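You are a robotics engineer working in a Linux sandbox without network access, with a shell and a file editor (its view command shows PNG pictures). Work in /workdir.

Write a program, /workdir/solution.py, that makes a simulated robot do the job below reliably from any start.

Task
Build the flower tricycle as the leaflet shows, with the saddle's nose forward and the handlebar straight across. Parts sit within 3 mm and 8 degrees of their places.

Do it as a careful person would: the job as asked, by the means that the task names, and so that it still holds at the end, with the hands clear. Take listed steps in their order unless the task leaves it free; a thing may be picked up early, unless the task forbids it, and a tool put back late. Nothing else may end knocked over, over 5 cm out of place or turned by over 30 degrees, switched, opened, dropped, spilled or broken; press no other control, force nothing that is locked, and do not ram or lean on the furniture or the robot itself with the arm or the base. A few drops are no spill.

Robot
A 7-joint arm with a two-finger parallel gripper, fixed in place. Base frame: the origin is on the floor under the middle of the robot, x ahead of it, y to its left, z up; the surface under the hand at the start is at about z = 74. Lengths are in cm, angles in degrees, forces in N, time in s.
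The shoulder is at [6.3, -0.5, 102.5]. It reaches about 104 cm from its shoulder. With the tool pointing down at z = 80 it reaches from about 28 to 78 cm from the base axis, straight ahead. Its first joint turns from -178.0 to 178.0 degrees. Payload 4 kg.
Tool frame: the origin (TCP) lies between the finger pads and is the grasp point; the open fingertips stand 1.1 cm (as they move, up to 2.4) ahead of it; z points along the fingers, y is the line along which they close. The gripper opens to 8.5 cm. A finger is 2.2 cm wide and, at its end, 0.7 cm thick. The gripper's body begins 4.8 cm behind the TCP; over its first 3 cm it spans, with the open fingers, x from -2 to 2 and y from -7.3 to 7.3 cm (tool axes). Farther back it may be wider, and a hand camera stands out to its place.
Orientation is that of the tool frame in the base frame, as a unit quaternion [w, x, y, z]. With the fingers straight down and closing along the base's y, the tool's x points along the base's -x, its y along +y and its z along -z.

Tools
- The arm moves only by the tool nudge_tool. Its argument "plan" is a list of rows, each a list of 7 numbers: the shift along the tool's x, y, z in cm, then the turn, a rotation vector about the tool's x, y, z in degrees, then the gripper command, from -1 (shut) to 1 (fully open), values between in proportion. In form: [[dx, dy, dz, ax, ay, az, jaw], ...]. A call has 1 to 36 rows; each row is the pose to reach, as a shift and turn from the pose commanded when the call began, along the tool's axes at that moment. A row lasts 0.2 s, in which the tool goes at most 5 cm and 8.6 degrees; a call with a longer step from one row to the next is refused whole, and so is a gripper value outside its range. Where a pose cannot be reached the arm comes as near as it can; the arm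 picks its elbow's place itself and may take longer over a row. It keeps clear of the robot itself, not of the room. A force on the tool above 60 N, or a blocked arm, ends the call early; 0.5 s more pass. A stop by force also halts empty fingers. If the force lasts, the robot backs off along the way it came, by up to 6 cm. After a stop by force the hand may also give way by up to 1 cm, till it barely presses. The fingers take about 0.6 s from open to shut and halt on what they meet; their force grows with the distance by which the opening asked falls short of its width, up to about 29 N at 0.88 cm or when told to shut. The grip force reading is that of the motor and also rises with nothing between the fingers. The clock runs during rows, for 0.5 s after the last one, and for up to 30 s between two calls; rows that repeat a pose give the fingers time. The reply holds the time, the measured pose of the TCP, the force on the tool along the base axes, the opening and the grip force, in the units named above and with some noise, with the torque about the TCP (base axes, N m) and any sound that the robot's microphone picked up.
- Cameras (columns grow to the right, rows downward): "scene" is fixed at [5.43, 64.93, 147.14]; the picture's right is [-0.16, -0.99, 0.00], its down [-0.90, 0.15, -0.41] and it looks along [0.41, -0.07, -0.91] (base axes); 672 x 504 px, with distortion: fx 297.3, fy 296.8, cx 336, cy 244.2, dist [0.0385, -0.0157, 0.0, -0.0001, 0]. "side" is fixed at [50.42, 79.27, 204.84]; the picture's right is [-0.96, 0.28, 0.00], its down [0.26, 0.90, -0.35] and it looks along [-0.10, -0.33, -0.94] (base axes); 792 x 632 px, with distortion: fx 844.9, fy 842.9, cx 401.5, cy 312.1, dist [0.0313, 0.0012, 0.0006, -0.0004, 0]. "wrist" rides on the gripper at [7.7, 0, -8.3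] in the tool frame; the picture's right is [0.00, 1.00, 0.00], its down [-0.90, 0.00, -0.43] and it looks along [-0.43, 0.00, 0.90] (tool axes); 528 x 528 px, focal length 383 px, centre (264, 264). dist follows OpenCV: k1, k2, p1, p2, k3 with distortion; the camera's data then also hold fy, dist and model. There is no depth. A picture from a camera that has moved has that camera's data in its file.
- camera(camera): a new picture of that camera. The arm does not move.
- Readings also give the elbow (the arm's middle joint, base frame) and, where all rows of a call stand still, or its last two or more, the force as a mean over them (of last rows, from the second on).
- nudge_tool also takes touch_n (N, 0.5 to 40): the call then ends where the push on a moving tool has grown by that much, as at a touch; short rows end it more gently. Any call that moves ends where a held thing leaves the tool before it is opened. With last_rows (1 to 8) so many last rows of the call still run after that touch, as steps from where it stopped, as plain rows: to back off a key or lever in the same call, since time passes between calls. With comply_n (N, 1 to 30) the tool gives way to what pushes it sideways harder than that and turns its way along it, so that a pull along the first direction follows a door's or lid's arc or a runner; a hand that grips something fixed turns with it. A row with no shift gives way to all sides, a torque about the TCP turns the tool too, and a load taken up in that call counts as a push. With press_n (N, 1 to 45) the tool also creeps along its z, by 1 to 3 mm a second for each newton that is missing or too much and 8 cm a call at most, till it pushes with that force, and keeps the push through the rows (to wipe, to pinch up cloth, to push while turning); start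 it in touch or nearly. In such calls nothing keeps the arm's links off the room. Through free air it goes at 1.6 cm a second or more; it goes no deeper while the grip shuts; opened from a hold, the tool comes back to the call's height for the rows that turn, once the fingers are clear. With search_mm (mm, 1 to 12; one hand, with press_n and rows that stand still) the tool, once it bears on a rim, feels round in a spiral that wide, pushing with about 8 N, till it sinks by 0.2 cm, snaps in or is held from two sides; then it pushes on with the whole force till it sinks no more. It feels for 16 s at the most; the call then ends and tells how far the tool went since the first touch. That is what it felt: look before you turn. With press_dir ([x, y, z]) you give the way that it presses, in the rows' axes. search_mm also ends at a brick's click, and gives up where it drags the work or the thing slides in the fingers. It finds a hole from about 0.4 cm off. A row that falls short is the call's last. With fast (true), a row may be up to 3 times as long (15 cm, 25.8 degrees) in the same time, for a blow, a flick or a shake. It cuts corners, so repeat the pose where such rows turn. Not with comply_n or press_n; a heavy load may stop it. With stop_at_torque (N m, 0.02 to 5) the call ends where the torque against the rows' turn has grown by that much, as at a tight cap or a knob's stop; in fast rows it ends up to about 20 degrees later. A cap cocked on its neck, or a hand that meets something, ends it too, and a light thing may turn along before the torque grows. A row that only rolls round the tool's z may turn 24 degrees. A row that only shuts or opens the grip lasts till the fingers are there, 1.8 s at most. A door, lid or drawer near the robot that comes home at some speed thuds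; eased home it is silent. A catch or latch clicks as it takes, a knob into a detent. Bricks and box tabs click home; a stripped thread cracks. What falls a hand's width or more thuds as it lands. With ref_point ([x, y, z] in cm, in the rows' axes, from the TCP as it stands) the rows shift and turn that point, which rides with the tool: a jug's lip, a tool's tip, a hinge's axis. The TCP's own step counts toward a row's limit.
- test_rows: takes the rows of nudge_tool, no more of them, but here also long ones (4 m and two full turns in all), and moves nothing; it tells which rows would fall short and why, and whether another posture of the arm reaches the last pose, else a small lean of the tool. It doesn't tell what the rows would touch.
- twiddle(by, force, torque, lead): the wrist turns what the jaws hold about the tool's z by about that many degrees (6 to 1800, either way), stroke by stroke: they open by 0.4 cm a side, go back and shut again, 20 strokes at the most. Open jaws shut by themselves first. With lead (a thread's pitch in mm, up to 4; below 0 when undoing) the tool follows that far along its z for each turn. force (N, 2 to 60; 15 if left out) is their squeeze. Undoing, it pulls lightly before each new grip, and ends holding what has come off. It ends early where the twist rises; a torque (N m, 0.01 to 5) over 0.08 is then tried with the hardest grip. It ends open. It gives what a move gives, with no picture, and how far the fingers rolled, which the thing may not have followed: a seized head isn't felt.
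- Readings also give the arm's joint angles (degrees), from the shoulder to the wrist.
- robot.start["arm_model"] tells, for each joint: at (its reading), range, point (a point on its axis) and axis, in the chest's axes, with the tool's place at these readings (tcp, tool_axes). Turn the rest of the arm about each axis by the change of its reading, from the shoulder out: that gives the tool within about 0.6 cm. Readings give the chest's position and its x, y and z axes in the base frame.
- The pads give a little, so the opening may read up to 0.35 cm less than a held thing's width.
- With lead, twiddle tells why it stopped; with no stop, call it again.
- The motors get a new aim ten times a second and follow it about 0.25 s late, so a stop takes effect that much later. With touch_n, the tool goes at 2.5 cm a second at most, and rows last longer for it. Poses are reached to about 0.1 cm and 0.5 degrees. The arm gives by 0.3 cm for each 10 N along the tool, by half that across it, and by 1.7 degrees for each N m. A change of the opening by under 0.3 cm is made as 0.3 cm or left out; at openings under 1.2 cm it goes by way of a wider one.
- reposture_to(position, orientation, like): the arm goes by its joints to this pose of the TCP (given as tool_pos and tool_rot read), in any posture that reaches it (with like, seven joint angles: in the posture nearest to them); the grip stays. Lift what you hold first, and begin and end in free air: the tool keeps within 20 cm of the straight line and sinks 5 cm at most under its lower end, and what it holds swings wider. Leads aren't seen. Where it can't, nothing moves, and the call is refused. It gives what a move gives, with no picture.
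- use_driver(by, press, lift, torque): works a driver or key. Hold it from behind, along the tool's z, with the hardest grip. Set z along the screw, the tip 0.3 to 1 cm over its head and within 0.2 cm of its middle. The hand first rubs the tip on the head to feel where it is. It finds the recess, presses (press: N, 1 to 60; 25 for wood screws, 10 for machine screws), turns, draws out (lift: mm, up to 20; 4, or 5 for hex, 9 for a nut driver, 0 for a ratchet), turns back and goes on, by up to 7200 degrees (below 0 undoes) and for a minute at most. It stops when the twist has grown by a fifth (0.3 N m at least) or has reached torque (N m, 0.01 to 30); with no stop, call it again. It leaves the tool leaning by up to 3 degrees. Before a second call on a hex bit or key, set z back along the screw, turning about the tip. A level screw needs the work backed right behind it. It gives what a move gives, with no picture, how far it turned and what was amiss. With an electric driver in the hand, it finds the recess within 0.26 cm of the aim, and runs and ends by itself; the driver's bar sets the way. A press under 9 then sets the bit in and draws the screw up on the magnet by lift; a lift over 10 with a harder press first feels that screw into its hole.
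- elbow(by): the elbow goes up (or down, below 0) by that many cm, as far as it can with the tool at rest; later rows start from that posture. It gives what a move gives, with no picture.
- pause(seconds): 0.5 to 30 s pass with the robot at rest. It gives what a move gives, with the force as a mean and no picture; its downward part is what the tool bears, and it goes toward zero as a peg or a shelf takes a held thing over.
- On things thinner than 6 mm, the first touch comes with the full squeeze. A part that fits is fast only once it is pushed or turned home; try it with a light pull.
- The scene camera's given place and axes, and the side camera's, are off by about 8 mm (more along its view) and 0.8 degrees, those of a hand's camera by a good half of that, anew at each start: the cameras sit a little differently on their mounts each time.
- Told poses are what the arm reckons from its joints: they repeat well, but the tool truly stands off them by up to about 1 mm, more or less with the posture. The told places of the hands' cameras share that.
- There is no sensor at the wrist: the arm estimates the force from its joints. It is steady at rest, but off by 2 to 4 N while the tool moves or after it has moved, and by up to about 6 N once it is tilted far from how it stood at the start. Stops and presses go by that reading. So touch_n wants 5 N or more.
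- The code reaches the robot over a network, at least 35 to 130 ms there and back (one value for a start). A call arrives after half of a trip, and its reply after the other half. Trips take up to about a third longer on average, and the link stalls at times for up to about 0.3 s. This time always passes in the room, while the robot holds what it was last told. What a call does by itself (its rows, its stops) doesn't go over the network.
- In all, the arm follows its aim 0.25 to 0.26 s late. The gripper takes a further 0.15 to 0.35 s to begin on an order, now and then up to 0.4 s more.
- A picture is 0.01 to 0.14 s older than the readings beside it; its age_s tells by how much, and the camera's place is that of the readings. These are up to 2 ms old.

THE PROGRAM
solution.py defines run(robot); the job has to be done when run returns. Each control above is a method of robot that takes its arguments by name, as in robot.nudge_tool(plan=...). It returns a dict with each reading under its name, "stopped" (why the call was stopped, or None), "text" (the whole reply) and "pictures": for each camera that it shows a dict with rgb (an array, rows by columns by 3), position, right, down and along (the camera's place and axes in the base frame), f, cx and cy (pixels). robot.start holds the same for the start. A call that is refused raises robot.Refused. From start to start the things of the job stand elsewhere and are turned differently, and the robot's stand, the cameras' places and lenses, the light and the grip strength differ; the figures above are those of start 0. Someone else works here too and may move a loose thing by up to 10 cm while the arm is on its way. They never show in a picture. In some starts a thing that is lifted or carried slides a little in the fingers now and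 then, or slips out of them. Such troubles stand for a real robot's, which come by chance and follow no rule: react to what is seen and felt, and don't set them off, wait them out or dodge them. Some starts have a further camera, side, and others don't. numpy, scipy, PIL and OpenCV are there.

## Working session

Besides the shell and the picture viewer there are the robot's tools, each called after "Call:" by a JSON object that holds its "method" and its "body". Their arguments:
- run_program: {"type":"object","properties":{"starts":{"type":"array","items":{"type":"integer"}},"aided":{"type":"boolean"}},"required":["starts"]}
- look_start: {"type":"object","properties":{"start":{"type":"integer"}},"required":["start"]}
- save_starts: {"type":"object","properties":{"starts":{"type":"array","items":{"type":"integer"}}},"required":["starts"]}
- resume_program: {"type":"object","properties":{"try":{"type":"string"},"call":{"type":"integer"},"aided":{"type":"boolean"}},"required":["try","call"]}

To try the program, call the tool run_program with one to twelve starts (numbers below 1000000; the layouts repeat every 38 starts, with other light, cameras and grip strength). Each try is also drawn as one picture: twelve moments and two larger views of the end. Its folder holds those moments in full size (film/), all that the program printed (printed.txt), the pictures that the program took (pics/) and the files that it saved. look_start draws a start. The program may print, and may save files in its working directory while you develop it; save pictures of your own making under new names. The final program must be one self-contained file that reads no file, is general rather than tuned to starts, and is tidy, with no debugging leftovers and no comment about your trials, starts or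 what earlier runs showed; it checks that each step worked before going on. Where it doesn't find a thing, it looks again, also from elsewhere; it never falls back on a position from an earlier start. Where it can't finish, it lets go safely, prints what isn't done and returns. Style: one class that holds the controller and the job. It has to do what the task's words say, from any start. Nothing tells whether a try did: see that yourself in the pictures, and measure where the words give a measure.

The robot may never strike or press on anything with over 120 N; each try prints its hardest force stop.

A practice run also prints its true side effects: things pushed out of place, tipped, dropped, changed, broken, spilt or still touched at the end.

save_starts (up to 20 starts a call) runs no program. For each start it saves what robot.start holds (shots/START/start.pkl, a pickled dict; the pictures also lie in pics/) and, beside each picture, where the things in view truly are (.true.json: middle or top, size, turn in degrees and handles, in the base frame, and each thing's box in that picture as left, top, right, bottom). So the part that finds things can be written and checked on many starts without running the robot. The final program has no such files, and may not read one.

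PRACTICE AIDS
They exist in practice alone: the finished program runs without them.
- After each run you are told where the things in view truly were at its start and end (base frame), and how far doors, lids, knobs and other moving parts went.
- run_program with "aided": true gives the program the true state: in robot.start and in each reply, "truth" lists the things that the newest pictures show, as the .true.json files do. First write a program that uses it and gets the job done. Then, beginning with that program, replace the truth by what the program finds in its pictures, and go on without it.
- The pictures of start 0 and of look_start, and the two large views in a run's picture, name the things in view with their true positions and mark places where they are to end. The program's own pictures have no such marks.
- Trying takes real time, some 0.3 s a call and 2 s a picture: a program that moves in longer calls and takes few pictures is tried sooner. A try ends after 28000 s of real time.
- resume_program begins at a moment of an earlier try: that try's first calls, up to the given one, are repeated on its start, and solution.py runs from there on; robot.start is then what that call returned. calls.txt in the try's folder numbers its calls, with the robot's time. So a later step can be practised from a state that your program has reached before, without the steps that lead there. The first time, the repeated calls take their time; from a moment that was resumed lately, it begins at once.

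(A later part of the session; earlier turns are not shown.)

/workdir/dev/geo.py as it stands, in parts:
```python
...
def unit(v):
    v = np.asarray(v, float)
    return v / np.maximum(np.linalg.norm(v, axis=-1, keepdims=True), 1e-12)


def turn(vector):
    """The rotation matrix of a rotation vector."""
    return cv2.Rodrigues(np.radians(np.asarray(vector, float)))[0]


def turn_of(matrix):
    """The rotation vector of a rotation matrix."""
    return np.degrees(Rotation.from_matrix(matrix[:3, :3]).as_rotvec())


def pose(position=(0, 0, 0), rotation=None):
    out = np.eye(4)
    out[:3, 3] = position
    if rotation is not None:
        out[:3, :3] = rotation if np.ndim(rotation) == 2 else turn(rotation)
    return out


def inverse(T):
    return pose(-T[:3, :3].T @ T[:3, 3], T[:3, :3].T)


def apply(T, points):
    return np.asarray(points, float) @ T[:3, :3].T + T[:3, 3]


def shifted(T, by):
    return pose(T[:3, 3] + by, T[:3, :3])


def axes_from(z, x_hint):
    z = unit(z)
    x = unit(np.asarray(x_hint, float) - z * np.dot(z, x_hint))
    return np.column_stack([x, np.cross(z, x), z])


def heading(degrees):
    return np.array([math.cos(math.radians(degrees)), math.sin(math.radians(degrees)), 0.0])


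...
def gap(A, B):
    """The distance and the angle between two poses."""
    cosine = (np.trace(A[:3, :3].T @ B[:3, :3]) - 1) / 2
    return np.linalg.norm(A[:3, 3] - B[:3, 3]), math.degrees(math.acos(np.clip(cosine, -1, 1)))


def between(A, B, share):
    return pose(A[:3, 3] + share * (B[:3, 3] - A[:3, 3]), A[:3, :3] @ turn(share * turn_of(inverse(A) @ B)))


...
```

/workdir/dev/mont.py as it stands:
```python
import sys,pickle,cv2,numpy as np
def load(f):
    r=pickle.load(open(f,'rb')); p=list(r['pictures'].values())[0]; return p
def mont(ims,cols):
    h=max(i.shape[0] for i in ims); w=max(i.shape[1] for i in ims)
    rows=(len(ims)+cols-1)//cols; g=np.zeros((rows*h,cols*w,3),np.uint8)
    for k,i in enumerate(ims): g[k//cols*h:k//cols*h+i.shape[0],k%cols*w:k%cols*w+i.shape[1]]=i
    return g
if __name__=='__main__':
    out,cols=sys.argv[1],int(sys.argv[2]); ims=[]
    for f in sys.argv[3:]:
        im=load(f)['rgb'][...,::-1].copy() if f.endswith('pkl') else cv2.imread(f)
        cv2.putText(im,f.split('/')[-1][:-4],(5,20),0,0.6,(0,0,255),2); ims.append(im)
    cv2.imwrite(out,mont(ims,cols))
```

View /workdir/pics/a.png

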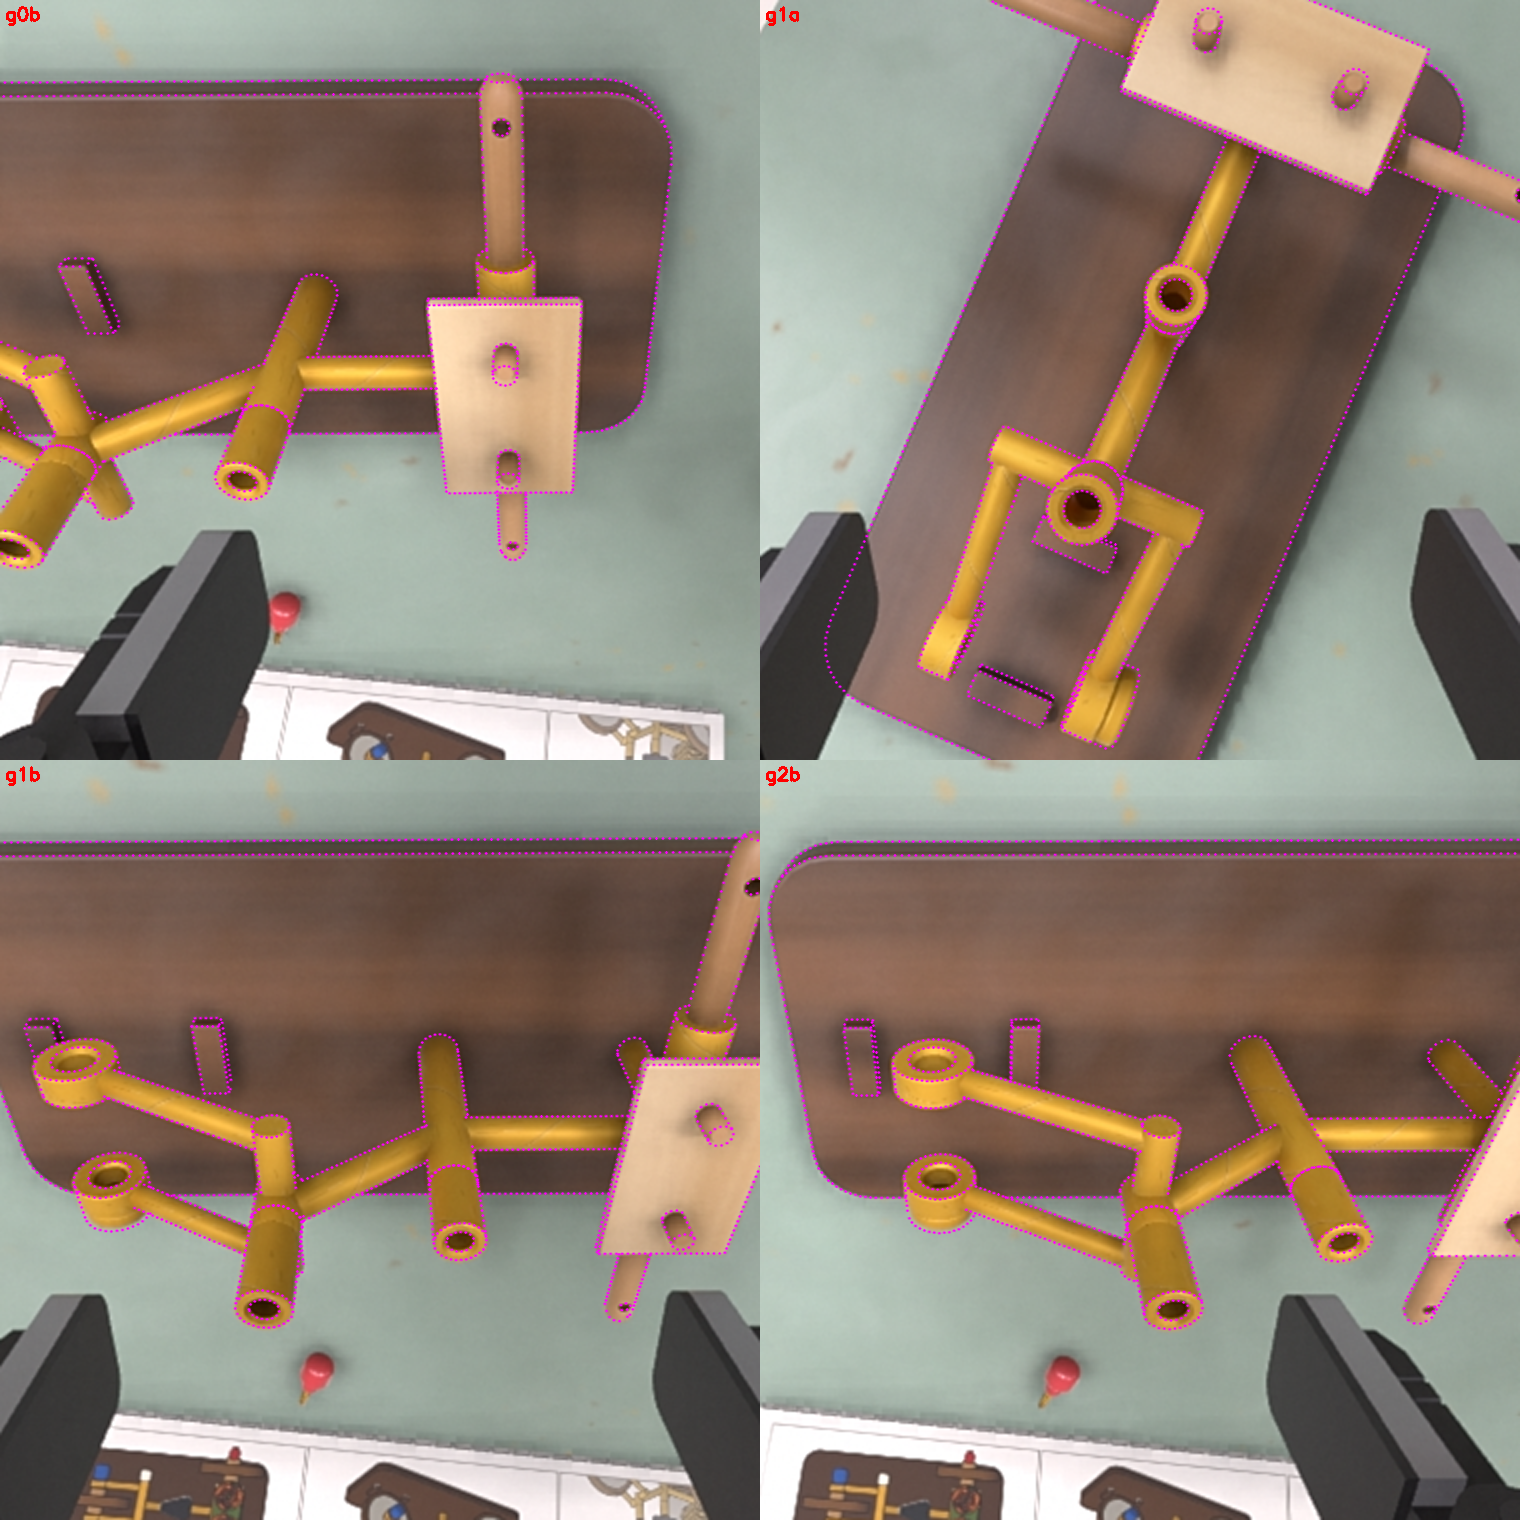

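```bash
cd /workdir; cat > dev/kin.py <<'E'


# ---------------------------------------------------------------- the arm

def euler_zyz(M):
    """Both sets of angles (a, b, c) with M = Rz(a) Ry(b) Rz(c)."""
    one = np.degrees(np.stack([np.arctan2(M[..., 1, 2], M[..., 0, 2]), np.arccos(np.clip(M[..., 2, 2], -1, 1)),
                               np.arctan2(M[..., 2, 1], -M[..., 2, 0])], -1))
    return one, (one * [1, -1, 1] + [360, 180, 360]) % 360 - 180


def arm_of(start):
    """Shoulder, link lengths and joint ranges, from the model that the robot gives."""
    model = start['arm_model']
    points = np.array(model['point']) @ np.array(start['chest axes']) + start['chest position']
    tcp = np.array(model['tcp']) @ np.array(start['chest axes']) + start['chest position']
    shoulder = np.array([*points[0, :2], points[1, 2]])
    return SimpleNamespace(shoulder=shoulder, upper=np.linalg.norm(points[3] - points[1]),
                           fore=np.linalg.norm(points[5] - points[3]), hand=np.linalg.norm(tcp - points[5]),
                           limits=np.array(model['range']))


def postures(arm, T, swivels):
    """Joint angles [swivel, wrist branch, joint], elbows and wrist for a tool pose; None out of reach."""
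    wrist = T[:3, 3] - arm.hand * T[:3, 2]
    reach = np.linalg.norm(wrist - arm.shoulder)
    if not 20 < reach < arm.upper + arm.fore - 0.3:
        return None
    line = (wrist - arm.shoulder) / reach
    along = (arm.upper ** 2 - arm.fore ** 2 + reach ** 2) / (2 * reach)
    up = unit(Z - line * line[2])
    swing = np.radians(swivels)[:, None]
    out = up * np.cos(swing) + np.cross(line, up) * np.sin(swing)
    elbows = arm.shoulder + along * line + math.sqrt(arm.upper ** 2 - along ** 2) * out
    upper, fore = (elbows - arm.shoulder) / arm.upper, (wrist - elbows) / arm.fore
    hinge = unit(np.cross(upper, fore))
    first, second = euler_zyz(np.stack([np.cross(hinge, upper), hinge, upper], -1))
    shoulder = np.where(np.abs(first[:, 2:]) < 110, first, second) * [1, 1, -1]
    bend = np.degrees(np.arccos((upper * fore).sum(1, keepdims=True)))
    rest = np.stack([np.cross(hinge, fore), hinge, fore], 1) @ T[:3, :3] * [-1, -1, 1]
    joints = np.stack([np.hstack([shoulder, bend, w * [-1, 1, -1]]) for w in euler_zyz(rest)], 1)
    return joints, elbows, wrist


def best_posture(arm, path):
    """The easiest posture in which the arm can follow the poses: (cost, joint angles at each pose), or None."""
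    swivels = np.arange(-60.0, 61, 10)
    found = [postures(arm, T, swivels) for T in path]
    if any(f is None for f in found):
        return None
    q = np.array([f[0] for f in found])
    room = np.minimum(q - arm.limits[:, 0], arm.limits[:, 1] - q).min(0)
    cost = (np.abs(swivels)[:, None] / 30) ** 2 + (np.maximum(0, 1 - room / [25, 20, 25, 20, 35, 15, 25]) ** 2).sum(-1) * 5
    cost += np.maximum(0, 1 - np.abs(q[..., 5]).min(0) / 25) ** 2 * 4 + (np.abs(q[..., 4]).max(0) / 120) ** 2
    cost += np.maximum(0, 1 - q[..., 3].min(0) / 35) ** 2 * 6
    if len(path) > 1:
        leap = np.abs(np.diff(q, axis=0))[..., 3:].max((0, 3))
        cost += np.where(leap > 70, np.inf, (leap / 50) ** 2)
    cost[room.min(-1) < 4] = np.inf
    cost[np.array([f[1][:, 2] for f in found]).min(0) < arm.shoulder[2] + 3] = np.inf
    k = np.unravel_index(cost.argmin(), cost.shape)
    return (cost[k], q[:, k[0], k[1]]) if np.isfinite(cost[k]) else None
E
cat > dev/base2.py <<'E'
import pickle
_a=unit([-0.4307,0,0.9024])
MOUNT=pose([7.7,0,-8.3],np.column_stack([Y,np.cross(_a,Y),_a]))
def toolT(r):
    q=r['tool_rot']; return pose(r['tool_pos'],Rotation.from_quat([*q[1:],q[0]]).as_matrix())
def down(yaw): return turn([0,0,yaw])@np.diag([-1.,1,-1])
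class B:
    def __init__(s,robot):
        s.r=robot; s.last=robot.start; s.T=toolT(s.last); s.jaw=1.0; s.arm=arm_of(robot.start) if 'arm_model' in robot.start else None
    def move(s,T=None,jaw=None,v=4.5,w=8.0,hold=0,**kw):
        T=s.T if T is None else T
        if jaw is not None: s.jaw=jaw
        D=inverse(s.T)@T; d=D[:3,3]; a=turn_of(D)
        n=int(max(1,np.ceil(np.linalg.norm(d)/v),np.ceil(np.linalg.norm(a)/w)))
        if n+hold>36:
            s.move(between(s.T,T,30/n),v=v,w=w,**kw); return s.move(T,v=v,w=w,hold=hold,**kw)
        rows=[[float(x) for x in [*(d*min(k,n)/n),*(a*min(k,n)/n),s.jaw]] for k in range(1,n+1+hold)]
        r=s.r.nudge_tool(plan=rows,**kw); s.last=r; M=toolT(r); e=gap(M,T)
        print('move',T[:3,3].round(2),'err',(M[:3,3]-T[:3,3]).round(2),'%.2f'%e[1],'F',r['wrist_force'],'w',r['width'],r['stopped'],flush=True)
        s.T=M if r['stopped'] or e[0]>0.5 else T
        return r
    def repost(s,T,like=None):
        q=Rotation.from_matrix(T[:3,:3]).as_quat()
        kw={} if like is None else dict(like=[float(x) for x in like])
        r=s.r.reposture_to(position=[float(x) for x in T[:3,3]],orientation=[float(q[k]) for k in(3,0,1,2)],**kw); s.last=r; s.T=T
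        print('repost',r['tool_pos'],r['joint angles'],None if like is None else np.round(like),r['t'],r['stopped'])
    def snap(s,name,cam='wrist'):
        r=s.r.camera(camera=cam); r['last']={k:v for k,v in s.last.items() if k!='pictures'}; pickle.dump(r,open(f'{name}.pkl','wb')); return r
    def goto(s,T,H=100):
        up=shifted(T,Z*max(0,H-T[2,3])); bp=best_posture(s.arm,[between(up,T,k/4) for k in range(5)])
        if s.T[2,3]<H: s.move(shifted(s.T,Z*(H-s.T[2,3])))
        s.repost(up,bp[1][0]); s.move(T,hold=1)
    def view(s,at,d,az,el,name,zmin=80,H=100,rolls=range(0,360,15)):
        at=np.array(at,float); dv=heading(az)*math.cos(math.radians(el))+Z*math.sin(math.radians(el)); best=None
        for ro in rolls:
            T=pose(at+d*dv,axes_from(-dv,turn(dv*ro)@heading(az+90)))@inverse(MOUNT)
            pts=apply(T,[[0,5,1.5],[0,-5,1.5],[4,0,-12],[-4,0,-12],[0,7,-5],[0,-7,-5],[10,2,-8],[10,-2,-8],[7,0,-6],[5,0,-25],[-5,0,-25]])
            if pts[:,2].min()<zmin: continue
            up=shifted(T,Z*max(0,H-T[2,3])); bp=best_posture(s.arm,[between(up,T,k/4) for k in range(5)])
            if bp is None: continue
            c=bp[0]+3*T[2,2]+abs(bp[1][0]-s.last['joint angles']).max()/200
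            if best is None or c<best[0]: best=(c,T)
        if best is None: print('no view',name); return
        try: s.goto(best[1],H)
        except s.r.Refused as e: print('refused',name,e); return
        return s.snap(name)
E
python3 - <<'E'
import pickle
exec(open('dev/geo.py').read()+open('dev/kin.py').read()+open('dev/base2.py').read())
np.set_printoptions(precision=1,suppress=True)
for s in (0,11,9,2,8,24,18):
    st=pickle.load(open(f'shots/{s}/start.pkl','rb')); a=arm_of(st); print(s,st['pictures']['side']['position'],st['pictures']['side']['along'],st['pictures']['scene']['position'],best_posture(a,[toolT(st)]),st['joint angles'])
print(a)
E
```

```text
0 [ 50.4  79.3 204.8] [-0.1 -0.3 -0.9] [  5.4  64.9 147.1] (np.float64(7.818784862828567e-34), array([[ 37.1,  26.3,  -0. ,  75.8,   0. ,  77.9, 143. ]])) [32.7, 26.7, -6.9, 75.5, 3.2, 78.0, 140.5]
11 [  4.9  -6.3 213.7] [ 0.3 -0.  -1. ] [ 39.8 -64.4 131.3] (np.float64(0.11603505303595403), array([[  1.7,  16.4, -29.4,  94.3,   8.4,  71.5, 147.2]])) [-4.5, 18.9, -38.5, 93.3, 12.3, 72.0, 143.8]
9 [ 11.3  -2.3 210.6] [ 0.2  0.2 -1. ] [ 39.7  49.7 147.1] (np.float64(9.142977002298895e-07), array([[99.6,  9.9,  0. , 90.2, -0.1, 79.9, 80.3]])) [97.2, 9.9, -2.7, 90.2, 0.4, 79.9, 80.0]
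2 [ 22.1  26.7 178.7] [ 0.2  0.1 -1. ] [ 22.1  64.4 131.2] (np.float64(1.0776238764793222), array([[-36. ,  26.8, -62.4,  87.4,  23.9,  80.3, 152.2]])) [-35.8, 30.0, -64.9, 85.9, 27.3, 81.3, 149.9]
8 [ -6.5  25.8 215.4] [ 0.4  0.  -0.9] [  5.7  64.8 147.3] (np.float64(1.087113709404195), array([[-44.4,  25. , -68.5,  93.9,  23.8,  77.5, 152.4]])) [-41.5, 25.8, -64.6, 92.4, 23.8, 77.0, 153.6]
24 [ 41.8  -3.2 172.7] [ 0.1  0.3 -0.9] [ 40.4  64.5 147.2] (np.float64(0.4801525682555704), array([[  26.8,   17.9,   55. ,   85.4,  -14.6,   84.3, -151.6]])) [0.6, 12.2, 17.7, 85.9, -3.7, 82.5, -162.7]
18 [  0.5  -4.3 209. ] [ 0.3  0.1 -0.9] [  5.5 -64.2 131.7] (np.float64(0.040410419509632346), array([[ 27.8,  11.3,  -0. , 101.5,   0. ,  67.3, 152.2]])) [-1.1, 14.5, -35.9, 100.5, 9.1, 68.0, 142.6]
namespace(shoulder=array([  6. ,   0. , 102.5]), upper=np.float64(42.07617516517507), fore=np.float64(31.434255775477055), hand=np.float64(30.94999999999999), limits=array([[-175.,  175.],
       [-126.,  126.],
       [-175.,  175.],
       [   2.,  145.],
       [-175.,  175.],
       [-117.,  117.],
       [-175.,  175.]]))
```

```bash
cd /workdir; cat > dev/e1.py <<'E'
def run(robot):
    b=B(robot); tr={}
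    for t in robot.start['truth']: tr.setdefault(t['name'],[]).append(t)
    two=abs(robot.start['tool_pos'][0]-48.79)<0.1
    if two:
        b.goto(pose([45,15,112],down(200)))
        for k,xh in enumerate((Z,heading(120))):
            T=pose([66,44,128],axes_from(heading(30),xh)); b.repost(T,best_posture(b.arm,[T])[1][0])
            for j in ((1,0,-1) if k==0 else (1,)):
                b.move(jaw=j,hold=5); b.snap(f'grip{k}_{j}','side')
        b.goto(pose([45,15,112],down(200)))
    f=tr['tricycle frame'][0]; F=np.array(f['centre']); w=f['yaw']
    b.view(F,32,0,89,'f0',89)
    for k,(s,az) in enumerate([(0,180),(-8,250),(8,220),(0,120)]):
        b.view(F+heading(w)*s,22,az,38,f'f{k+1}',88 if k in(0,3) else 84)
    def around(t,name,d,els,zmin=79.5,dz=0):
        for k,(az,el) in enumerate(els): b.view(np.array(t['centre'])+Z*dz,d,az,el,f'{name}{k}',zmin if el<60 else 80.5,H=96)
    if two:
        around(tr['black saddle'][0],'sad',14,[(0,88),(270,28),(200,35),(235,28)],79)
        w=tr['coiled paper wheel'][0]
        around(w,'whl',18,[(200,25),(245,35),(290,40),(0,88)],84)
        around(tr['blue-headed axle'][0],'axl',14,[(0,88),(235,28),(280,30),(170,40)])
        around([r for r in tr['orange paper rose'] if r['tilt']>90][0],'rosd',15,[(180,50),(270,50),(120,45)],82)
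        around([r for r in tr['orange paper rose'] if r['tilt']<9][0],'ros',14,[(180,50),(230,25),(270,25)],79)
    else:
        around(tr['black saddle'][0],'sad',13,[(0,88),(270,30),(200,35),(320,32),(60,50),(130,45)],79)
        around(tr['red linchpin'][0],'pin',13,[(0,88),(270,35),(200,35),(130,45)],79)
        around(tr['woven flower holder'][0],'hol',15,[(0,88),(270,30),(200,30),(320,32)],79.5)
        around(tr['gold handlebar'][0],'bar',16,[(0,88),(270,30),(220,35),(310,30)],81)
        b.goto(pose([45,15,108],down(200)))
        for j in (1,0.5,0,-0.3,-0.6,-0.8,-1):
            b.move(jaw=j,hold=5); b.snap(f'jaw{j}')
E
cat dev/geo.py dev/kin.py dev/base2.py dev/e1.py > solution.py
```

```text
(no output)
```

Call:
{"method": "run_program", "body": {"starts": [2,9], "aided": true}}

```text
start 2: the program ran to its end; ended at 170 s after 64 calls; force stops 0; side effects: none; picture: runs/007_start2/film.png
truly, at the start (base frame, cm): tricycle frame middle [46.4, 44.8, 80.5], turned -50.0 degrees; coiled paper wheel middle [15.2, 61.5, 79.1], turned -71.0 degrees; coiled paper wheel middle [21.3, 63.5, 79.1], turned -71.0 degrees; coiled paper wheel middle [27.4, 65.9, 79.1], turned -71.0 degrees; red linchpin middle [61.4, 5.0, 74.8], turned 38.0 degrees; orange paper rose middle [78.0, 33.1, 76.2], turned 146.0 degrees; red linchpin middle [63.9, 13.4, 74.8], turned 163.0 degrees; orange paper rose middle [76.0, 10.4, 76.2], turned 92.0 degrees; black saddle middle [33.0, 29.3, 76.1], turned 176.0 degrees; gold handlebar middle [75.2, 22.4, 77.5], turned -45.0 degrees; blue-headed axle middle [45.1, 18.9, 76.1], turned -35.0 degrees; woven flower holder middle [54.4, 16.2, 75.7], turned -20.0 degrees; axle rest middle [44.8, 18.4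, 75.1], turned -35.0 degrees; pin block middle [67.5, 24.4, 75.2], turned -45.0 degrees
truly, at the end (base frame, cm): tricycle frame middle [46.4, 44.8, 80.5], turned -50.0 degrees; coiled paper wheel middle [15.2, 61.5, 79.1], turned -71.0 degrees; coiled paper wheel middle [21.3, 63.5, 79.1], turned -71.0 degrees; coiled paper wheel middle [27.4, 65.9, 79.1], turned -71.0 degrees; red linchpin middle [61.4, 5.0, 74.8], turned 38.0 degrees; orange paper rose middle [78.0, 33.1, 76.2], turned 146.0 degrees; red linchpin middle [63.9, 13.4, 74.8], turned 163.0 degrees; orange paper rose middle [76.0, 10.4, 76.2], turned 92.0 degrees; black saddle middle [33.0, 29.3, 76.1], turned 176.0 degrees; gold handlebar middle [75.2, 22.4, 77.5], turned -45.0 degrees; blue-headed axle middle [45.1, 18.9, 76.1], turned -35.0 degrees; woven flower holder middle [54.4, 16.2, 75.7], turned -20.0 degrees; pin block middle [67.5, 24.4, 75.2], turned -45.0 degrees; axle rest middle [44.8, 18.4, 75.1], turned -35.0 degrees; masking tape middle [106.2, 33.8, 75.2], turned -31.0 degrees
0.10 F [-1.4, -1.8, 1.6] w 8.47 None
move [33.   28.06 96.  ] err [-0.03  0.02  0.02] 0.29 F [-1.8, -3.6, -0.6] w 8.47 None
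repost [32.4, 29.01, 95.94] [12.5, 11.2, -57.1, 126.8, 54.7, 38.8, 91.0] [ 10.   9. -60. 128.  52.  38.  92.] 91.1 None
move [32.36 29.07 80.7 ] err [-0.05  0.02 -0.02] 0.20 F [-1.2, -1.9, 1.6] w 8.47 None
no view sad3
move [32.36 29.07 96.  ] err [-0.05  0.02  0.04] 0.22 F [1.3, -2.0, -0.5] w 8.47 None
repost [10.42, 59.75, 96.01] [103.5, 40.3, -2.1, 77.5, 45.2, 66.5, 74.6] [105.  40.   0.  78.  44.  66.  75.] 100.0 None
move [10.41 59.76 85.2 ] err [-0.03 -0.04 -0.06] 0.10 F [-0.1, -2.2, 1.4] w 8.47 None
move [10.41 59.76 96.  ] err [ 0.05 -0.02  0.03] 0.28 F [-0.2, -1.7, 1.4] w 8.47 None
repost [13.55, 57.94, 96.03] [72.8, 27.5, -22.8, 97.7, 41.0, 36.0, 124.8] [ 74.  27. -21.  99.  39.  35. 126.] 106.0 None
move [13.53 57.91 85.99] err [-0.02 -0.02  0.03] 0.22 F [1.5, -1.0, 0.9] w 8.47 None
move [13.53 57.91 96.  ] err [ 0.01 -0.06  0.05] 0.22 F [-1.1, -2.3, -0.9] w 8.47 None
repost [16.34, 58.35, 95.97] [73.6, 29.7, 1.9, 88.5, -22.5, 44.3, -128.4] [  72.   30.    0.   89.  -21.   44. -129.] 122.2 None
move [16.34 58.36 86.31] err [-0.03  0.01 -0.04] 0.27 F [-1.0, -1.6, -0.1] w 8.47 None
move [16.34 58.36 96.  ] err [-0.07 -0.06 -0.04] 0.32 F [1.1, -0.7, -0.6] w 8.47 None
repost [12.08, 61.5, 96.05] [96.4, 47.5, 1.7, 54.3, 22.5, 81.2, -99.5] [  96.   48.   -0.   54.   24.   81. -100.] 127.9 None
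move [12.08 61.5  86.41] err [-0.07  0.01 -0.06] 0.27 F [-0.1, -0.8, 1.2] w 8.47 None
no view axl0
no view axl1
no view axl2
no view axl3
no view rosd0
no view rosd1
no view rosd2
move [12.08 61.5  96.  ] err [-0.03 -0.07  0.04] 0.18 F [1.6, -2.3, 1.1] w 8.47 None
repost [76.51, 10.34, 95.98] [0.5, 52.7, -26.1, 45.1, 25.3, 71.8, 160.1] [  1.  52. -24.  46.  24.  71. 161.] 144.4 None
move [76.53 10.4  80.81] err [-0.03 -0.01 -0.04] 0.20 F [-0.7, -1.5, 1.2] w 8.47 None
move [76.53 10.4  96.  ] err [-0.04 -0.05  0.01] 0.20 F [0.6, -0.7, -0.4] w 8.47 None
repost [75.05, 9.25, 95.99] [-5.3, 42.4, 1.4, 73.5, -45.6, 49.5, -97.6] [ -6.  42.  -0.  73. -44.  49. -99.] 161.3 None
move [75.06  9.28 80.61] err [ 0.   -0.05  0.  ] 0.28 F [0.1, -2.3, 2.0] w 8.47 None
move [75.06  9.28 96.  ] err [-0.01 -0.05  0.09] 0.18 F [1.0, -1.9, 2.2] w 8.47 None
repost [75.96, 8.88, 96.02] [-9.0, 69.2, -0.8, 16.4, -38.9, 98.7, -86.1] [ -9.  70.  -0.  15. -40. 100. -87.] 168.0 None
move [76.    8.93 80.61] err [ 0.    0.03 -0.01] 0.15 F [-1.0, -1.2, -0.4] w 8.47 None

start 9: the program ran to its end; ended at 82 s after 51 calls; force stops 0; side effects: none; picture: runs/007_start9/film.png
truly, at the start (base frame, cm): tricycle frame middle [29.1, 39.8, 80.5], turned -56.0 degrees; coiled paper wheel middle [6.5, 49.7, 79.1], turned -34.0 degrees; coiled paper wheel middle [10.1, 55.1, 79.1], turned -34.0 degrees; coiled paper wheel middle [13.4, 60.7, 79.1], turned -34.0 degrees; red linchpin middle [46.9, 29.7, 74.8], turned 16.0 degrees; orange paper rose middle [48.4, 36.1, 76.2], turned 4.0 degrees; red linchpin middle [32.5, 14.6, 74.8], turned -40.0 degrees; orange paper rose middle [69.6, 30.6, 76.2], turned 140.0 degrees; black saddle middle [54.3, 7.6, 75.2], turned -161.0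 degrees; gold handlebar middle [64.6, 18.9, 77.5], turned -45.0 degrees; blue-headed axle middle [40.1, 13.9, 76.1], turned -43.0 degrees; woven flower holder middle [50.6, 2.8, 75.7], turned 102.0 degrees; wheel stand middle [10.0, 55.2, 75.0], turned -34.0 degrees
truly, at the end (base frame, cm): tricycle frame middle [33.0, 43.5, 80.5], turned -58.0 degrees; coiled paper wheel middle [6.5, 49.7, 79.1], turned -34.0 degrees; coiled paper wheel middle [10.1, 55.1, 79.1], turned -34.0 degrees; coiled paper wheel middle [13.4, 60.7, 79.1], turned -34.0 degrees; red linchpin middle [46.9, 29.7, 74.8], turned 16.0 degrees; orange paper rose middle [48.4, 36.1, 76.2], turned 4.0 degrees; red linchpin middle [32.5, 14.6, 74.8], turned -40.0 degrees; orange paper rose middle [69.6, 30.6, 76.2], turned 140.0 degrees; black saddle middle [54.3, 7.6, 75.2], turned -161.0 degrees; gold handlebar middle [64.6, 18.9, 77.5], turned -45.0 degrees; blue-headed axle middle [40.1, 13.9, 76.1], turned -43.0 degrees; woven flower holder middle [50.6, 2.8, 75.7], turned 102.0 degrees; axle rest middle [39.7, 13.5, 75.1], turned -43.0 degrees; pin block middle [56.9, 20.9, 75.2], turned -45.0 degrees
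.2] w 8.5 None
move [ 27.11  29.95 100.  ] err [-0.03  0.    0.07] 0.19 F [-0.4, -1.2, 0.5] w 8.5 None
repost [25.75, 45.62, 99.98] [77.0, 42.0, -0.3, 59.0, 17.9, 98.7, 42.1] [77. 42. -0. 59. 18. 99. 42.] 29.7 None
move [25.73 45.64 90.05] err [-0.03  0.   -0.03] 0.20 F [-0.7, -0.4, 0.9] w 8.5 None
no view sad0
no view sad1
no view sad2
no view sad3
no view sad4
no view sad5
no view pin0
no view pin1
no view pin2
no view pin3
no view hol0
no view hol1
no view hol2
move [25.73 45.64 96.  ] err [-0.03  0.   -0.01] 0.28 F [1.0, -2.8, -0.8] w 8.5 None
repost [51.97, 1.62, 95.97] [-8.8, 44.8, 0.3, 64.3, -16.5, 99.1, -29.5] [ -9.  45.  -0.  64. -16.  99. -30.] 36.8 None
move [51.95  1.66 80.78] err [-0.02  0.01 -0.01] 0.09 F [-0.1, -0.3, 0.4] w 8.5 None
move [51.95  1.66 96.  ] err [-0.05  0.05  0.05] 0.24 F [1.8, -0.4, 1.1] w 8.5 None
repost [61.55, 19.78, 96.02] [28.5, 30.5, 1.1, 86.5, 21.2, 47.3, -54.8] [ 28.  31.   0.  86.  22.  48. -56.] 43.4 None
move [61.52 19.77 82.8 ] err [-0.05  0.03  0.01] 0.15 F [-0.2, -1.7, -0.5] w 8.5 None
move [61.52 19.77 96.  ] err [-0.06 -0.05  0.02] 0.33 F [-1.5, -1.3, 0.3] w 8.5 None
repost [64.6, 16.11, 96.03] [-1.7, 44.0, -0.5, 66.9, -35.8, 73.5, -76.7] [ -1.  44.  -0.  67. -36.  74. -77.] 49.8 None
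move [64.6  16.09 83.02] err [-0.05 -0.01 -0.06] 0.12 F [0.3, -1.6, 0.3] w 8.5 None
move [64.6  16.09 96.  ] err [ 0.   -0.01  0.07] 0.32 F [-0.9, -0.8, -0.2] w 8.5 None
repost [62.85, 17.4, 96.07] [22.4, 27.8, 19.1, 95.7, -40.7, 39.1, -119.3] [  23.   28.   19.   95.  -41.   39. -119.] 55.5 None
move [62.82 17.41 83.24] err [-0.06  0.01 -0.04] 0.19 F [-0.6, 0.2, -0.8] w 8.5 None
no view bar3
move [ 62.82  17.41 100.  ] err [-0.   -0.05  0.03] 0.14 F [-0.4, -1.7, -0.1] w 8.5 None
repost [45.02, 14.99, 107.99] [19.8, 14.6, -1.3, 83.3, 0.3, 82.0, -1.1] [21. 15.  0. 83. -0. 82. -1.] 65.4 None
move [ 45.  15. 108.] err [ 0.03  0.   -0.02] 0.26 F [1.0, -0.9, 0.5] w 8.5 None
move [ 45.  15. 108.] err [ 0.03  0.   -0.02] 0.26 F [0.9, -0.9, 0.6] w 8.5 None
move [ 45.  15. 108.] err [ 0.03  0.   -0.02] 0.26 F [1.0, -0.9, 0.6] w 6.4 None
move [ 45.  15. 108.] err [ 0.03  0.   -0.02] 0.26 F [0.9, -0.9, 0.7] w 4.2 None
move [ 45.  15. 108.] err [ 0.03  0.   -0.02] 0.26 F [0.9, -0.9, 0.7] w 3.01 None
move [ 45.  15. 108.] err [ 0.03  0.   -0.02] 0.26 F [1.0, -0.9, 0.7] w 1.71 None
move [ 45.  15. 108.] err [ 0.03  0.   -0.02] 0.26 F [1.0, -0.9, 0.7] w 0.84 None
move [ 45.  15. 108.] err [ 0.03  0.   -0.02] 0.26 F [1.0, -0.8, 0.7] w 0.0 None
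```

```bash
cd /workdir; ls runs; ls runs/*start2/ runs/*start9
```

```text
003_start11
004_start11
005_start11
006_start11
007_start2
007_start9
runs/007_start2/:
calls.txt
f0.pkl
f1.pkl
f2.pkl
f3.pkl
film
film.png
grip0_-1.pkl
grip0_0.pkl
grip0_1.pkl
grip1_1.pkl
pics
printed.txt
ros0.pkl
ros1.pkl
ros2.pkl
sad1.pkl
sad2.pkl
solution.py
whl0.pkl
whl1.pkl
whl2.pkl
whl3.pkl

runs/007_start9:
bar0.pkl
bar1.pkl
bar2.pkl
calls.txt
f0.pkl
f1.pkl
f2.pkl
f3.pkl
f4.pkl
film
film.png
hol3.pkl
jaw-0.3.pkl
jaw-0.6.pkl
jaw-0.8.pkl
jaw-1.pkl
jaw0.5.pkl
jaw0.pkl
jaw1.pkl
pics
printed.txt
solution.py
```

```bash
cd /workdir; mkdir -p data/e2 data/e9; cp runs/007_start2/*.pkl data/e2; cp runs/007_start9/*.pkl data/e9; head -22 runs/007_start9/printed.txt; python3 - <<'E'
import pickle,glob
for f in sorted(glob.glob('data/e9/f*.pkl')):
    r=pickle.load(open(f,'rb')); print(f,r['last']['t'],[t['centre'] for t in r.get('truth',[]) if 'frame' in t['name']])
E
python3 dev/mont.py pics/a.png 2 data/e2/grip0_1.pkl data/e2/grip0_-1.pkl  data/e2/grip1_1.pkl data/e2/grip0_0.pkl
```

```text
repost [28.59, 36.54, 101.68] [55.8, 3.9, 6.5, 114.2, -18.8, 40.7, 37.5] [ 50.   4.   0. 114. -17.  40.  35.] 3.0 None
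move [ 28.6   36.54 101.7 ] err [-0.01  0.03 -0.  ] 0.28 F [-0.9, -0.3, 0.0] w 8.5 None
repost [22.37, 39.8, 100.07] [87.4, 17.0, 1.6, 101.5, 29.5, 63.0, 80.0] [ 86.  17.  -0. 102.  30.  63.  79.] 7.3 None
move [22.36 39.8  90.05] err [-0.03 -0.04  0.  ] 0.28 F [-0.4, -1.7, -1.1] w 8.5 None
move [ 22.36  39.8  100.  ] err [-0.01 -0.03  0.04] 0.16 F [0.4, -1.9, 1.3] w 8.5 None
repost [21.5, 40.3, 100.02] [10.8, 17.8, -78.3, 117.4, 47.9, 42.7, 145.7] [  7.  15. -82. 119.  45.  42. 147.] 14.3 None
move [21.48 40.33 89.96] err [-0.06 -0.01 -0.01] 0.18 F [-0.1, 0.4, 1.7] w 8.5 None
move [ 21.48  40.33 100.  ] err [0.03 0.03 0.02] 0.04 F [1.0, -2.1, 0.5] w 8.5 None
repost [27.13, 29.95, 100.02] [68.6, 0.9, -9.5, 124.8, 41.1, 46.0, 139.3] [ 78.   1.  -0. 125.  40.  46. 140.] 21.3 None
move [27.11 29.95 89.69] err [-0.01 -0.01 -0.02] 0.10 F [0.6, 0.4, 0.2] w 8.5 None
move [ 27.11  29.95 100.  ] err [-0.03  0.    0.07] 0.19 F [-0.4, -1.2, 0.5] w 8.5 None
repost [25.75, 45.62, 99.98] [77.0, 42.0, -0.3, 59.0, 17.9, 98.7, 42.1] [77. 42. -0. 59. 18. 99. 42.] 29.7 None
move [25.73 45.64 90.05] err [-0.03  0.   -0.03] 0.20 F [-0.7, -0.4, 0.9] w 8.5 None
no view sad0
no view sad1
no view sad2
no view sad3
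no view sad4
no view sad5
no view pin0
no view pin1
no view pin2
data/e9/f0.pkl 4.0 [[29.1, 39.8, 80.5]]
data/e9/f1.pkl 8.7 [[33.0, 43.5, 80.5]]
data/e9/f2.pkl 15.7 [[33.0, 43.5, 80.5]]
data/e9/f3.pkl 22.7 [[33.0, 43.5, 80.5]]
data/e9/f4.pkl 31.1 [[33.0, 43.5, 80.5]]
```

View /workdir/pics/a.png

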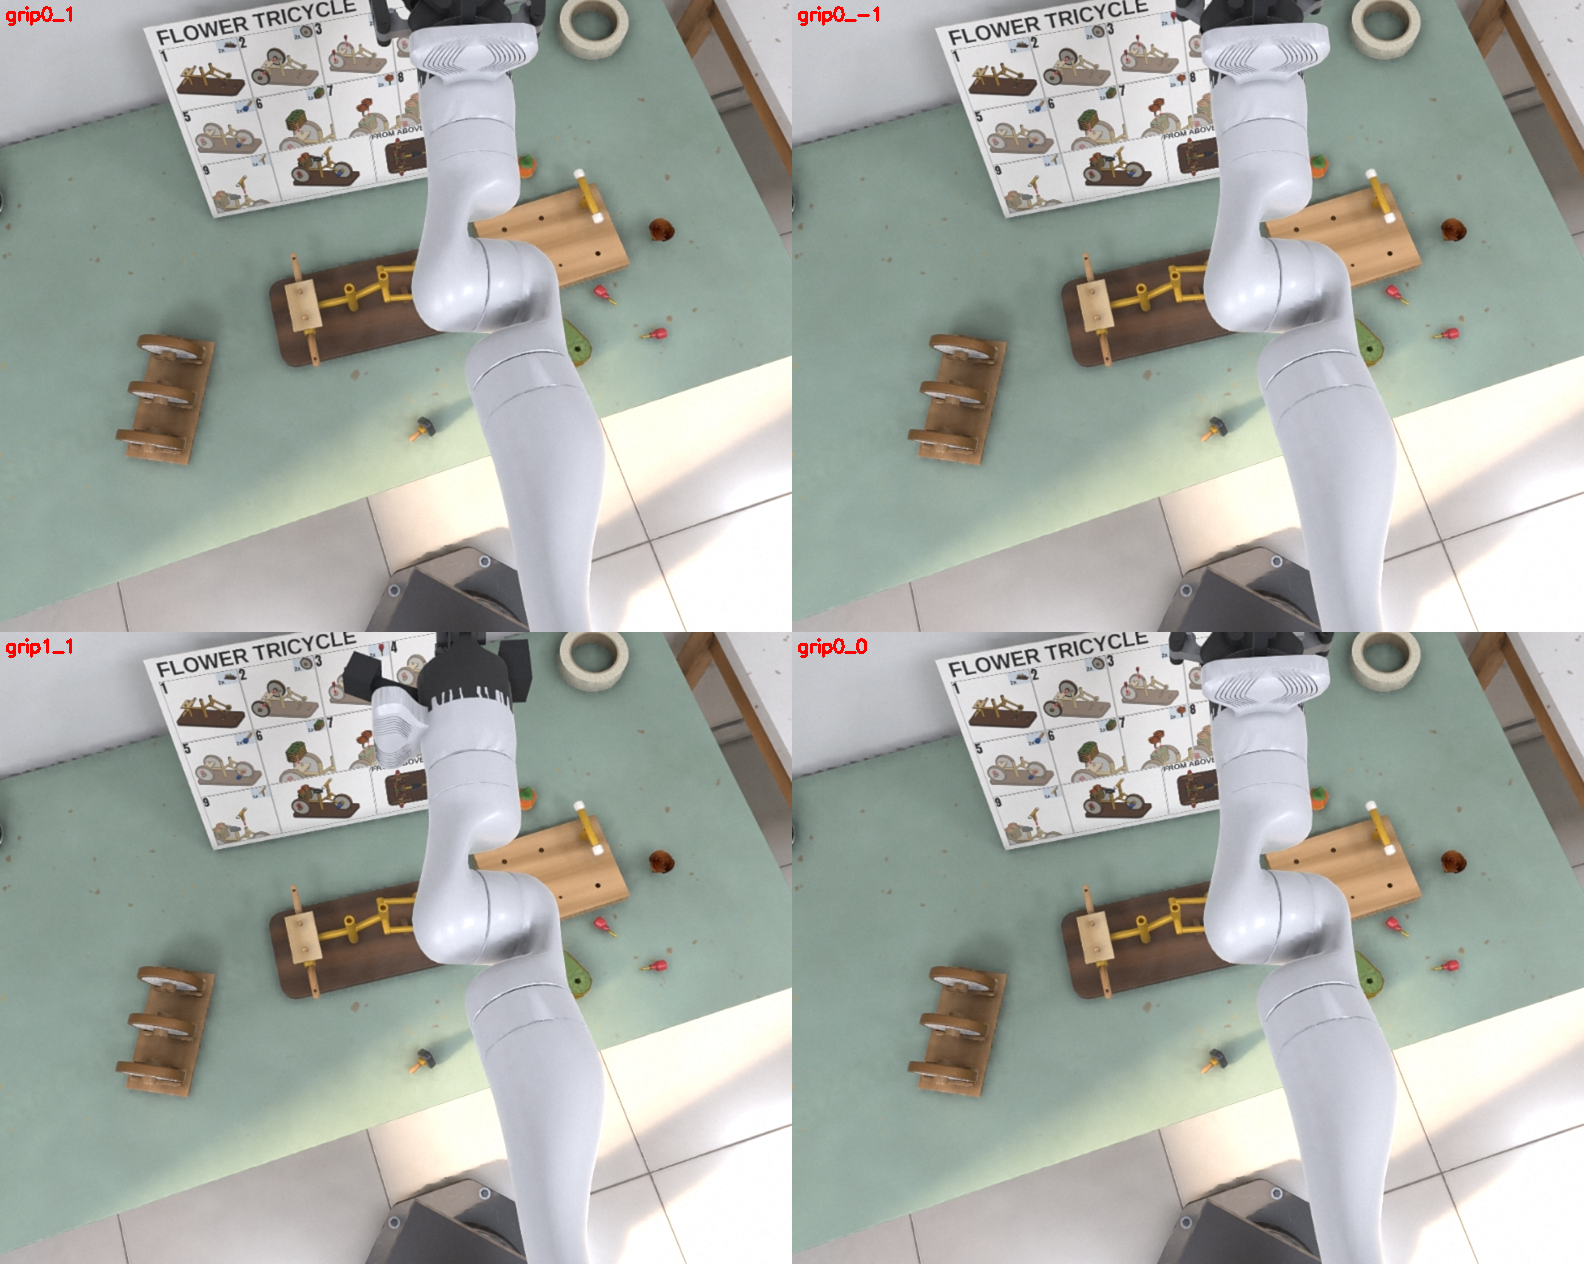

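```bash
cd /workdir; sed -i "s/^        print('move'/        if r['stopped'] or e[0]>0.3 or getattr(s,'loud',0): print('move'/; s/^        print('repost'/        if r['stopped']: print('repost'/" dev/base2.py
python3 - <<'E'
s=open('dev/base2.py').read()
s=s.replace("if pts[:,2].min()<zmin: continue","if pts[:2,2].min()<zmin or pts[2:,2].min()<max(zmin,79.5): continue")
open('dev/base2.py','w').write(s)
E
cat > dev/e1.py <<'E'
def run(robot):
    b=B(robot); tr={}
    for t in robot.start['truth']: tr.setdefault(t['name'],[]).append(t)
    two=abs(robot.start['tool_pos'][0]-48.79)<0.1
    if two:
        b.goto(pose([45,15,112],down(200)))
        for k,xh in enumerate((Z,heading(20))):
            T=pose([36,42,126],axes_from(heading(110),xh)); b.repost(T,best_posture(b.arm,[T])[1][0])
            for j in ((1,0,-1) if k==0 else (1,)):
                b.move(jaw=j,hold=5); b.snap(f'grip{k}_{j}','side')
        b.goto(pose([45,15,112],down(200)))
    def around(t,name,d,els,zmin=76,dz=0):
        for k,(az,el) in enumerate(els): b.view(np.array(t['centre'])+Z*dz,d,az,el,f'{name}{k}',zmin,H=96)
    if two:
        around(tr['blue-headed axle'][0],'axl',16,[(0,88),(235,30),(280,30),(170,40)],77.5)
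        around([r for r in tr['orange paper rose'] if r['tilt']>90][0],'rosd',17,[(180,50),(270,50),(120,45)],79)
        around(tr['red linchpin'][0],'pin',15,[(0,88),(300,25),(230,25),(130,60)],76)
    else:
        f=tr['tricycle frame'][0]; F=np.array(f['centre']); w=f['yaw']
        b.view(F,32,0,89,'f0',89)
        for k,(s,az,el) in enumerate([(0,180,38),(-8,236,22),(8,220,22),(0,120,45)]):
            b.view(F+heading(w)*s,22,az,el,f'f{k+1}',88 if k in(0,3) else 84)
        around(tr['black saddle'][0],'sad',15,[(0,88),(270,30),(240,25),(320,32),(30,55),(130,45),(180,45)],76.5)
        around(tr['woven flower holder'][0],'hol',17,[(0,88),(270,25),(200,25),(320,32)],78.5)
        around(tr['orange paper rose'][1],'ros',17,[(0,88),(200,45)],79)
E
cat dev/geo.py dev/kin.py dev/base2.py dev/e1.py > solution.py
```

```text
(no output)
```

Call:
{"method": "run_program", "body": {"starts": [2,8], "aided": true}}

```text
start 2: the program ran to its end; ended at 114 s after 45 calls; force stops 0; side effects: none; picture: runs/008_start2/film.png
truly, at the start (base frame, cm): tricycle frame middle [46.4, 44.8, 80.5], turned -50.0 degrees; coiled paper wheel middle [15.2, 61.5, 79.1], turned -71.0 degrees; coiled paper wheel middle [21.3, 63.5, 79.1], turned -71.0 degrees; coiled paper wheel middle [27.4, 65.9, 79.1], turned -71.0 degrees; red linchpin middle [61.4, 5.0, 74.8], turned 38.0 degrees; orange paper rose middle [78.0, 33.1, 76.2], turned 146.0 degrees; red linchpin middle [63.9, 13.4, 74.8], turned 163.0 degrees; orange paper rose middle [76.0, 10.4, 76.2], turned 92.0 degrees; black saddle middle [33.0, 29.3, 76.1], turned 176.0 degrees; gold handlebar middle [75.2, 22.4, 77.5], turned -45.0 degrees; blue-headed axle middle [45.1, 18.9, 76.1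], turned -35.0 degrees; woven flower holder middle [54.4, 16.2, 75.7], turned -20.0 degrees; axle rest middle [44.8, 18.4, 75.1], turned -35.0 degrees; pin block middle [67.5, 24.4, 75.2], turned -45.0 degrees
truly, at the end (base frame, cm): tricycle frame middle [46.4, 44.8, 80.5], turned -50.0 degrees; coiled paper wheel middle [15.2, 61.5, 79.1], turned -71.0 degrees; coiled paper wheel middle [21.3, 63.5, 79.1], turned -71.0 degrees; coiled paper wheel middle [27.4, 65.9, 79.1], turned -71.0 degrees; red linchpin middle [61.4, 5.0, 74.8], turned 38.0 degrees; orange paper rose middle [78.0, 33.1, 76.2], turned 146.0 degrees; red linchpin middle [63.9, 13.4, 74.8], turned 163.0 degrees; orange paper rose middle [76.0, 10.4, 76.2], turned 92.0 degrees; black saddle middle [33.0, 29.3, 76.1], turned 176.0 degrees; gold handlebar middle [75.2, 22.4, 77.5], turned -45.0 degrees; blue-headed axle middle [45.1, 18.9, 76.1], turned -35.0 degrees; woven flower holder middle [54.4, 16.2, 75.7], turned -20.0 degrees; pin block middle [67.5, 24.4, 75.2], turned -45.0 degrees; axle rest middle [44.8, 18.4, 75.1], turned -35.0 degrees
no view rosd2
no view pin1
no view pin2

start 8: the program ran to its end; ended at 116 s after 54 calls; force stops 0; side effects: none; picture: runs/008_start8/film.png
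truly, at the start (base frame, cm): tricycle frame middle [34.1, 33.5, 80.5], turned -46.0 degrees; coiled paper wheel middle [16.9, 55.7, 79.1], turned -56.0 degrees; coiled paper wheel middle [22.3, 59.3, 79.1], turned -56.0 degrees; coiled paper wheel middle [27.5, 63.2, 79.1], turned -56.0 degrees; red linchpin middle [54.5, 39.1, 74.8], turned 163.0 degrees; orange paper rose middle [73.3, -0.5, 76.2], turned -146.0 degrees; red linchpin middle [40.2, 2.3, 74.8], turned -166.0 degrees; orange paper rose middle [51.2, 24.6, 76.2], turned 46.0 degrees; black saddle middle [34.3, 9.6, 75.2], turned -114.0 degrees; gold handlebar middle [69.8, 14.3, 77.5], turned -45.0 degrees; blue-headed axle middle [45.3, 14.9, 76.1], turned -27.0 degrees; woven flower holder middle [54.5, -2.9, 75.7], turned -7.0 degrees; axle rest middle [45.1, 14.4, 75.1], turned -27.0 degrees; pin block middle [62.2, 16.3, 75.2], turned -45.0 degrees
truly, at the end (base frame, cm): tricycle frame middle [34.1, 33.5, 80.5], turned -46.0 degrees; coiled paper wheel middle [16.9, 55.7, 79.1], turned -56.0 degrees; coiled paper wheel middle [22.3, 59.3, 79.1], turned -56.0 degrees; coiled paper wheel middle [27.5, 63.2, 79.1], turned -56.0 degrees; red linchpin middle [54.5, 39.1, 74.8], turned 163.0 degrees; orange paper rose middle [73.3, -0.5, 76.2], turned -146.0 degrees; red linchpin middle [40.2, 2.3, 74.8], turned -166.0 degrees; orange paper rose middle [51.2, 24.6, 76.2], turned 46.0 degrees; black saddle middle [34.3, 9.6, 75.2], turned -114.0 degrees; gold handlebar middle [69.8, 14.3, 77.5], turned -45.0 degrees; blue-headed axle middle [45.3, 14.9, 76.1], turned -27.0 degrees; woven flower holder middle [54.5, -2.9, 75.7], turned -7.0 degrees; axle rest middle [45.1, 14.4, 75.1], turned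 -27.0 degrees; pin block middle [62.2, 16.3, 75.2], turned -45.0 degrees; leaflet middle [59.9, 53.8, 87.3], turned -47.0 degrees; wheel stand middle [22.2, 59.5, 75.0], turned -56.0 degrees
no view f2
no view f3
no view sad2
no view sad6
```

```bash
cd /workdir; mkdir -p data/e8; cp runs/008_start2/*.pkl data/e2; cp runs/008_start8/*.pkl data/e8; ls data/e8 data/e2;  python3 dev/mont.py pics/a.png 2 data/e2/grip0_1.pkl data/e2/grip0_-1.pkl  data/e2/grip1_1.pkl data/e2/grip0_0.pkl
```

```text
data/e2:
axl0.pkl
axl1.pkl
axl2.pkl
axl3.pkl
f0.pkl
f1.pkl
f2.pkl
f3.pkl
grip0_-1.pkl
grip0_0.pkl
grip0_1.pkl
grip1_1.pkl
pin0.pkl
pin3.pkl
ros0.pkl
ros1.pkl
ros2.pkl
rosd0.pkl
rosd1.pkl
sad1.pkl
sad2.pkl
whl0.pkl
whl1.pkl
whl2.pkl
whl3.pkl

data/e8:
f0.pkl
f1.pkl
f4.pkl
hol0.pkl
hol1.pkl
hol2.pkl
hol3.pkl
ros0.pkl
ros1.pkl
sad0.pkl
sad1.pkl
sad3.pkl
sad4.pkl
sad5.pkl
```

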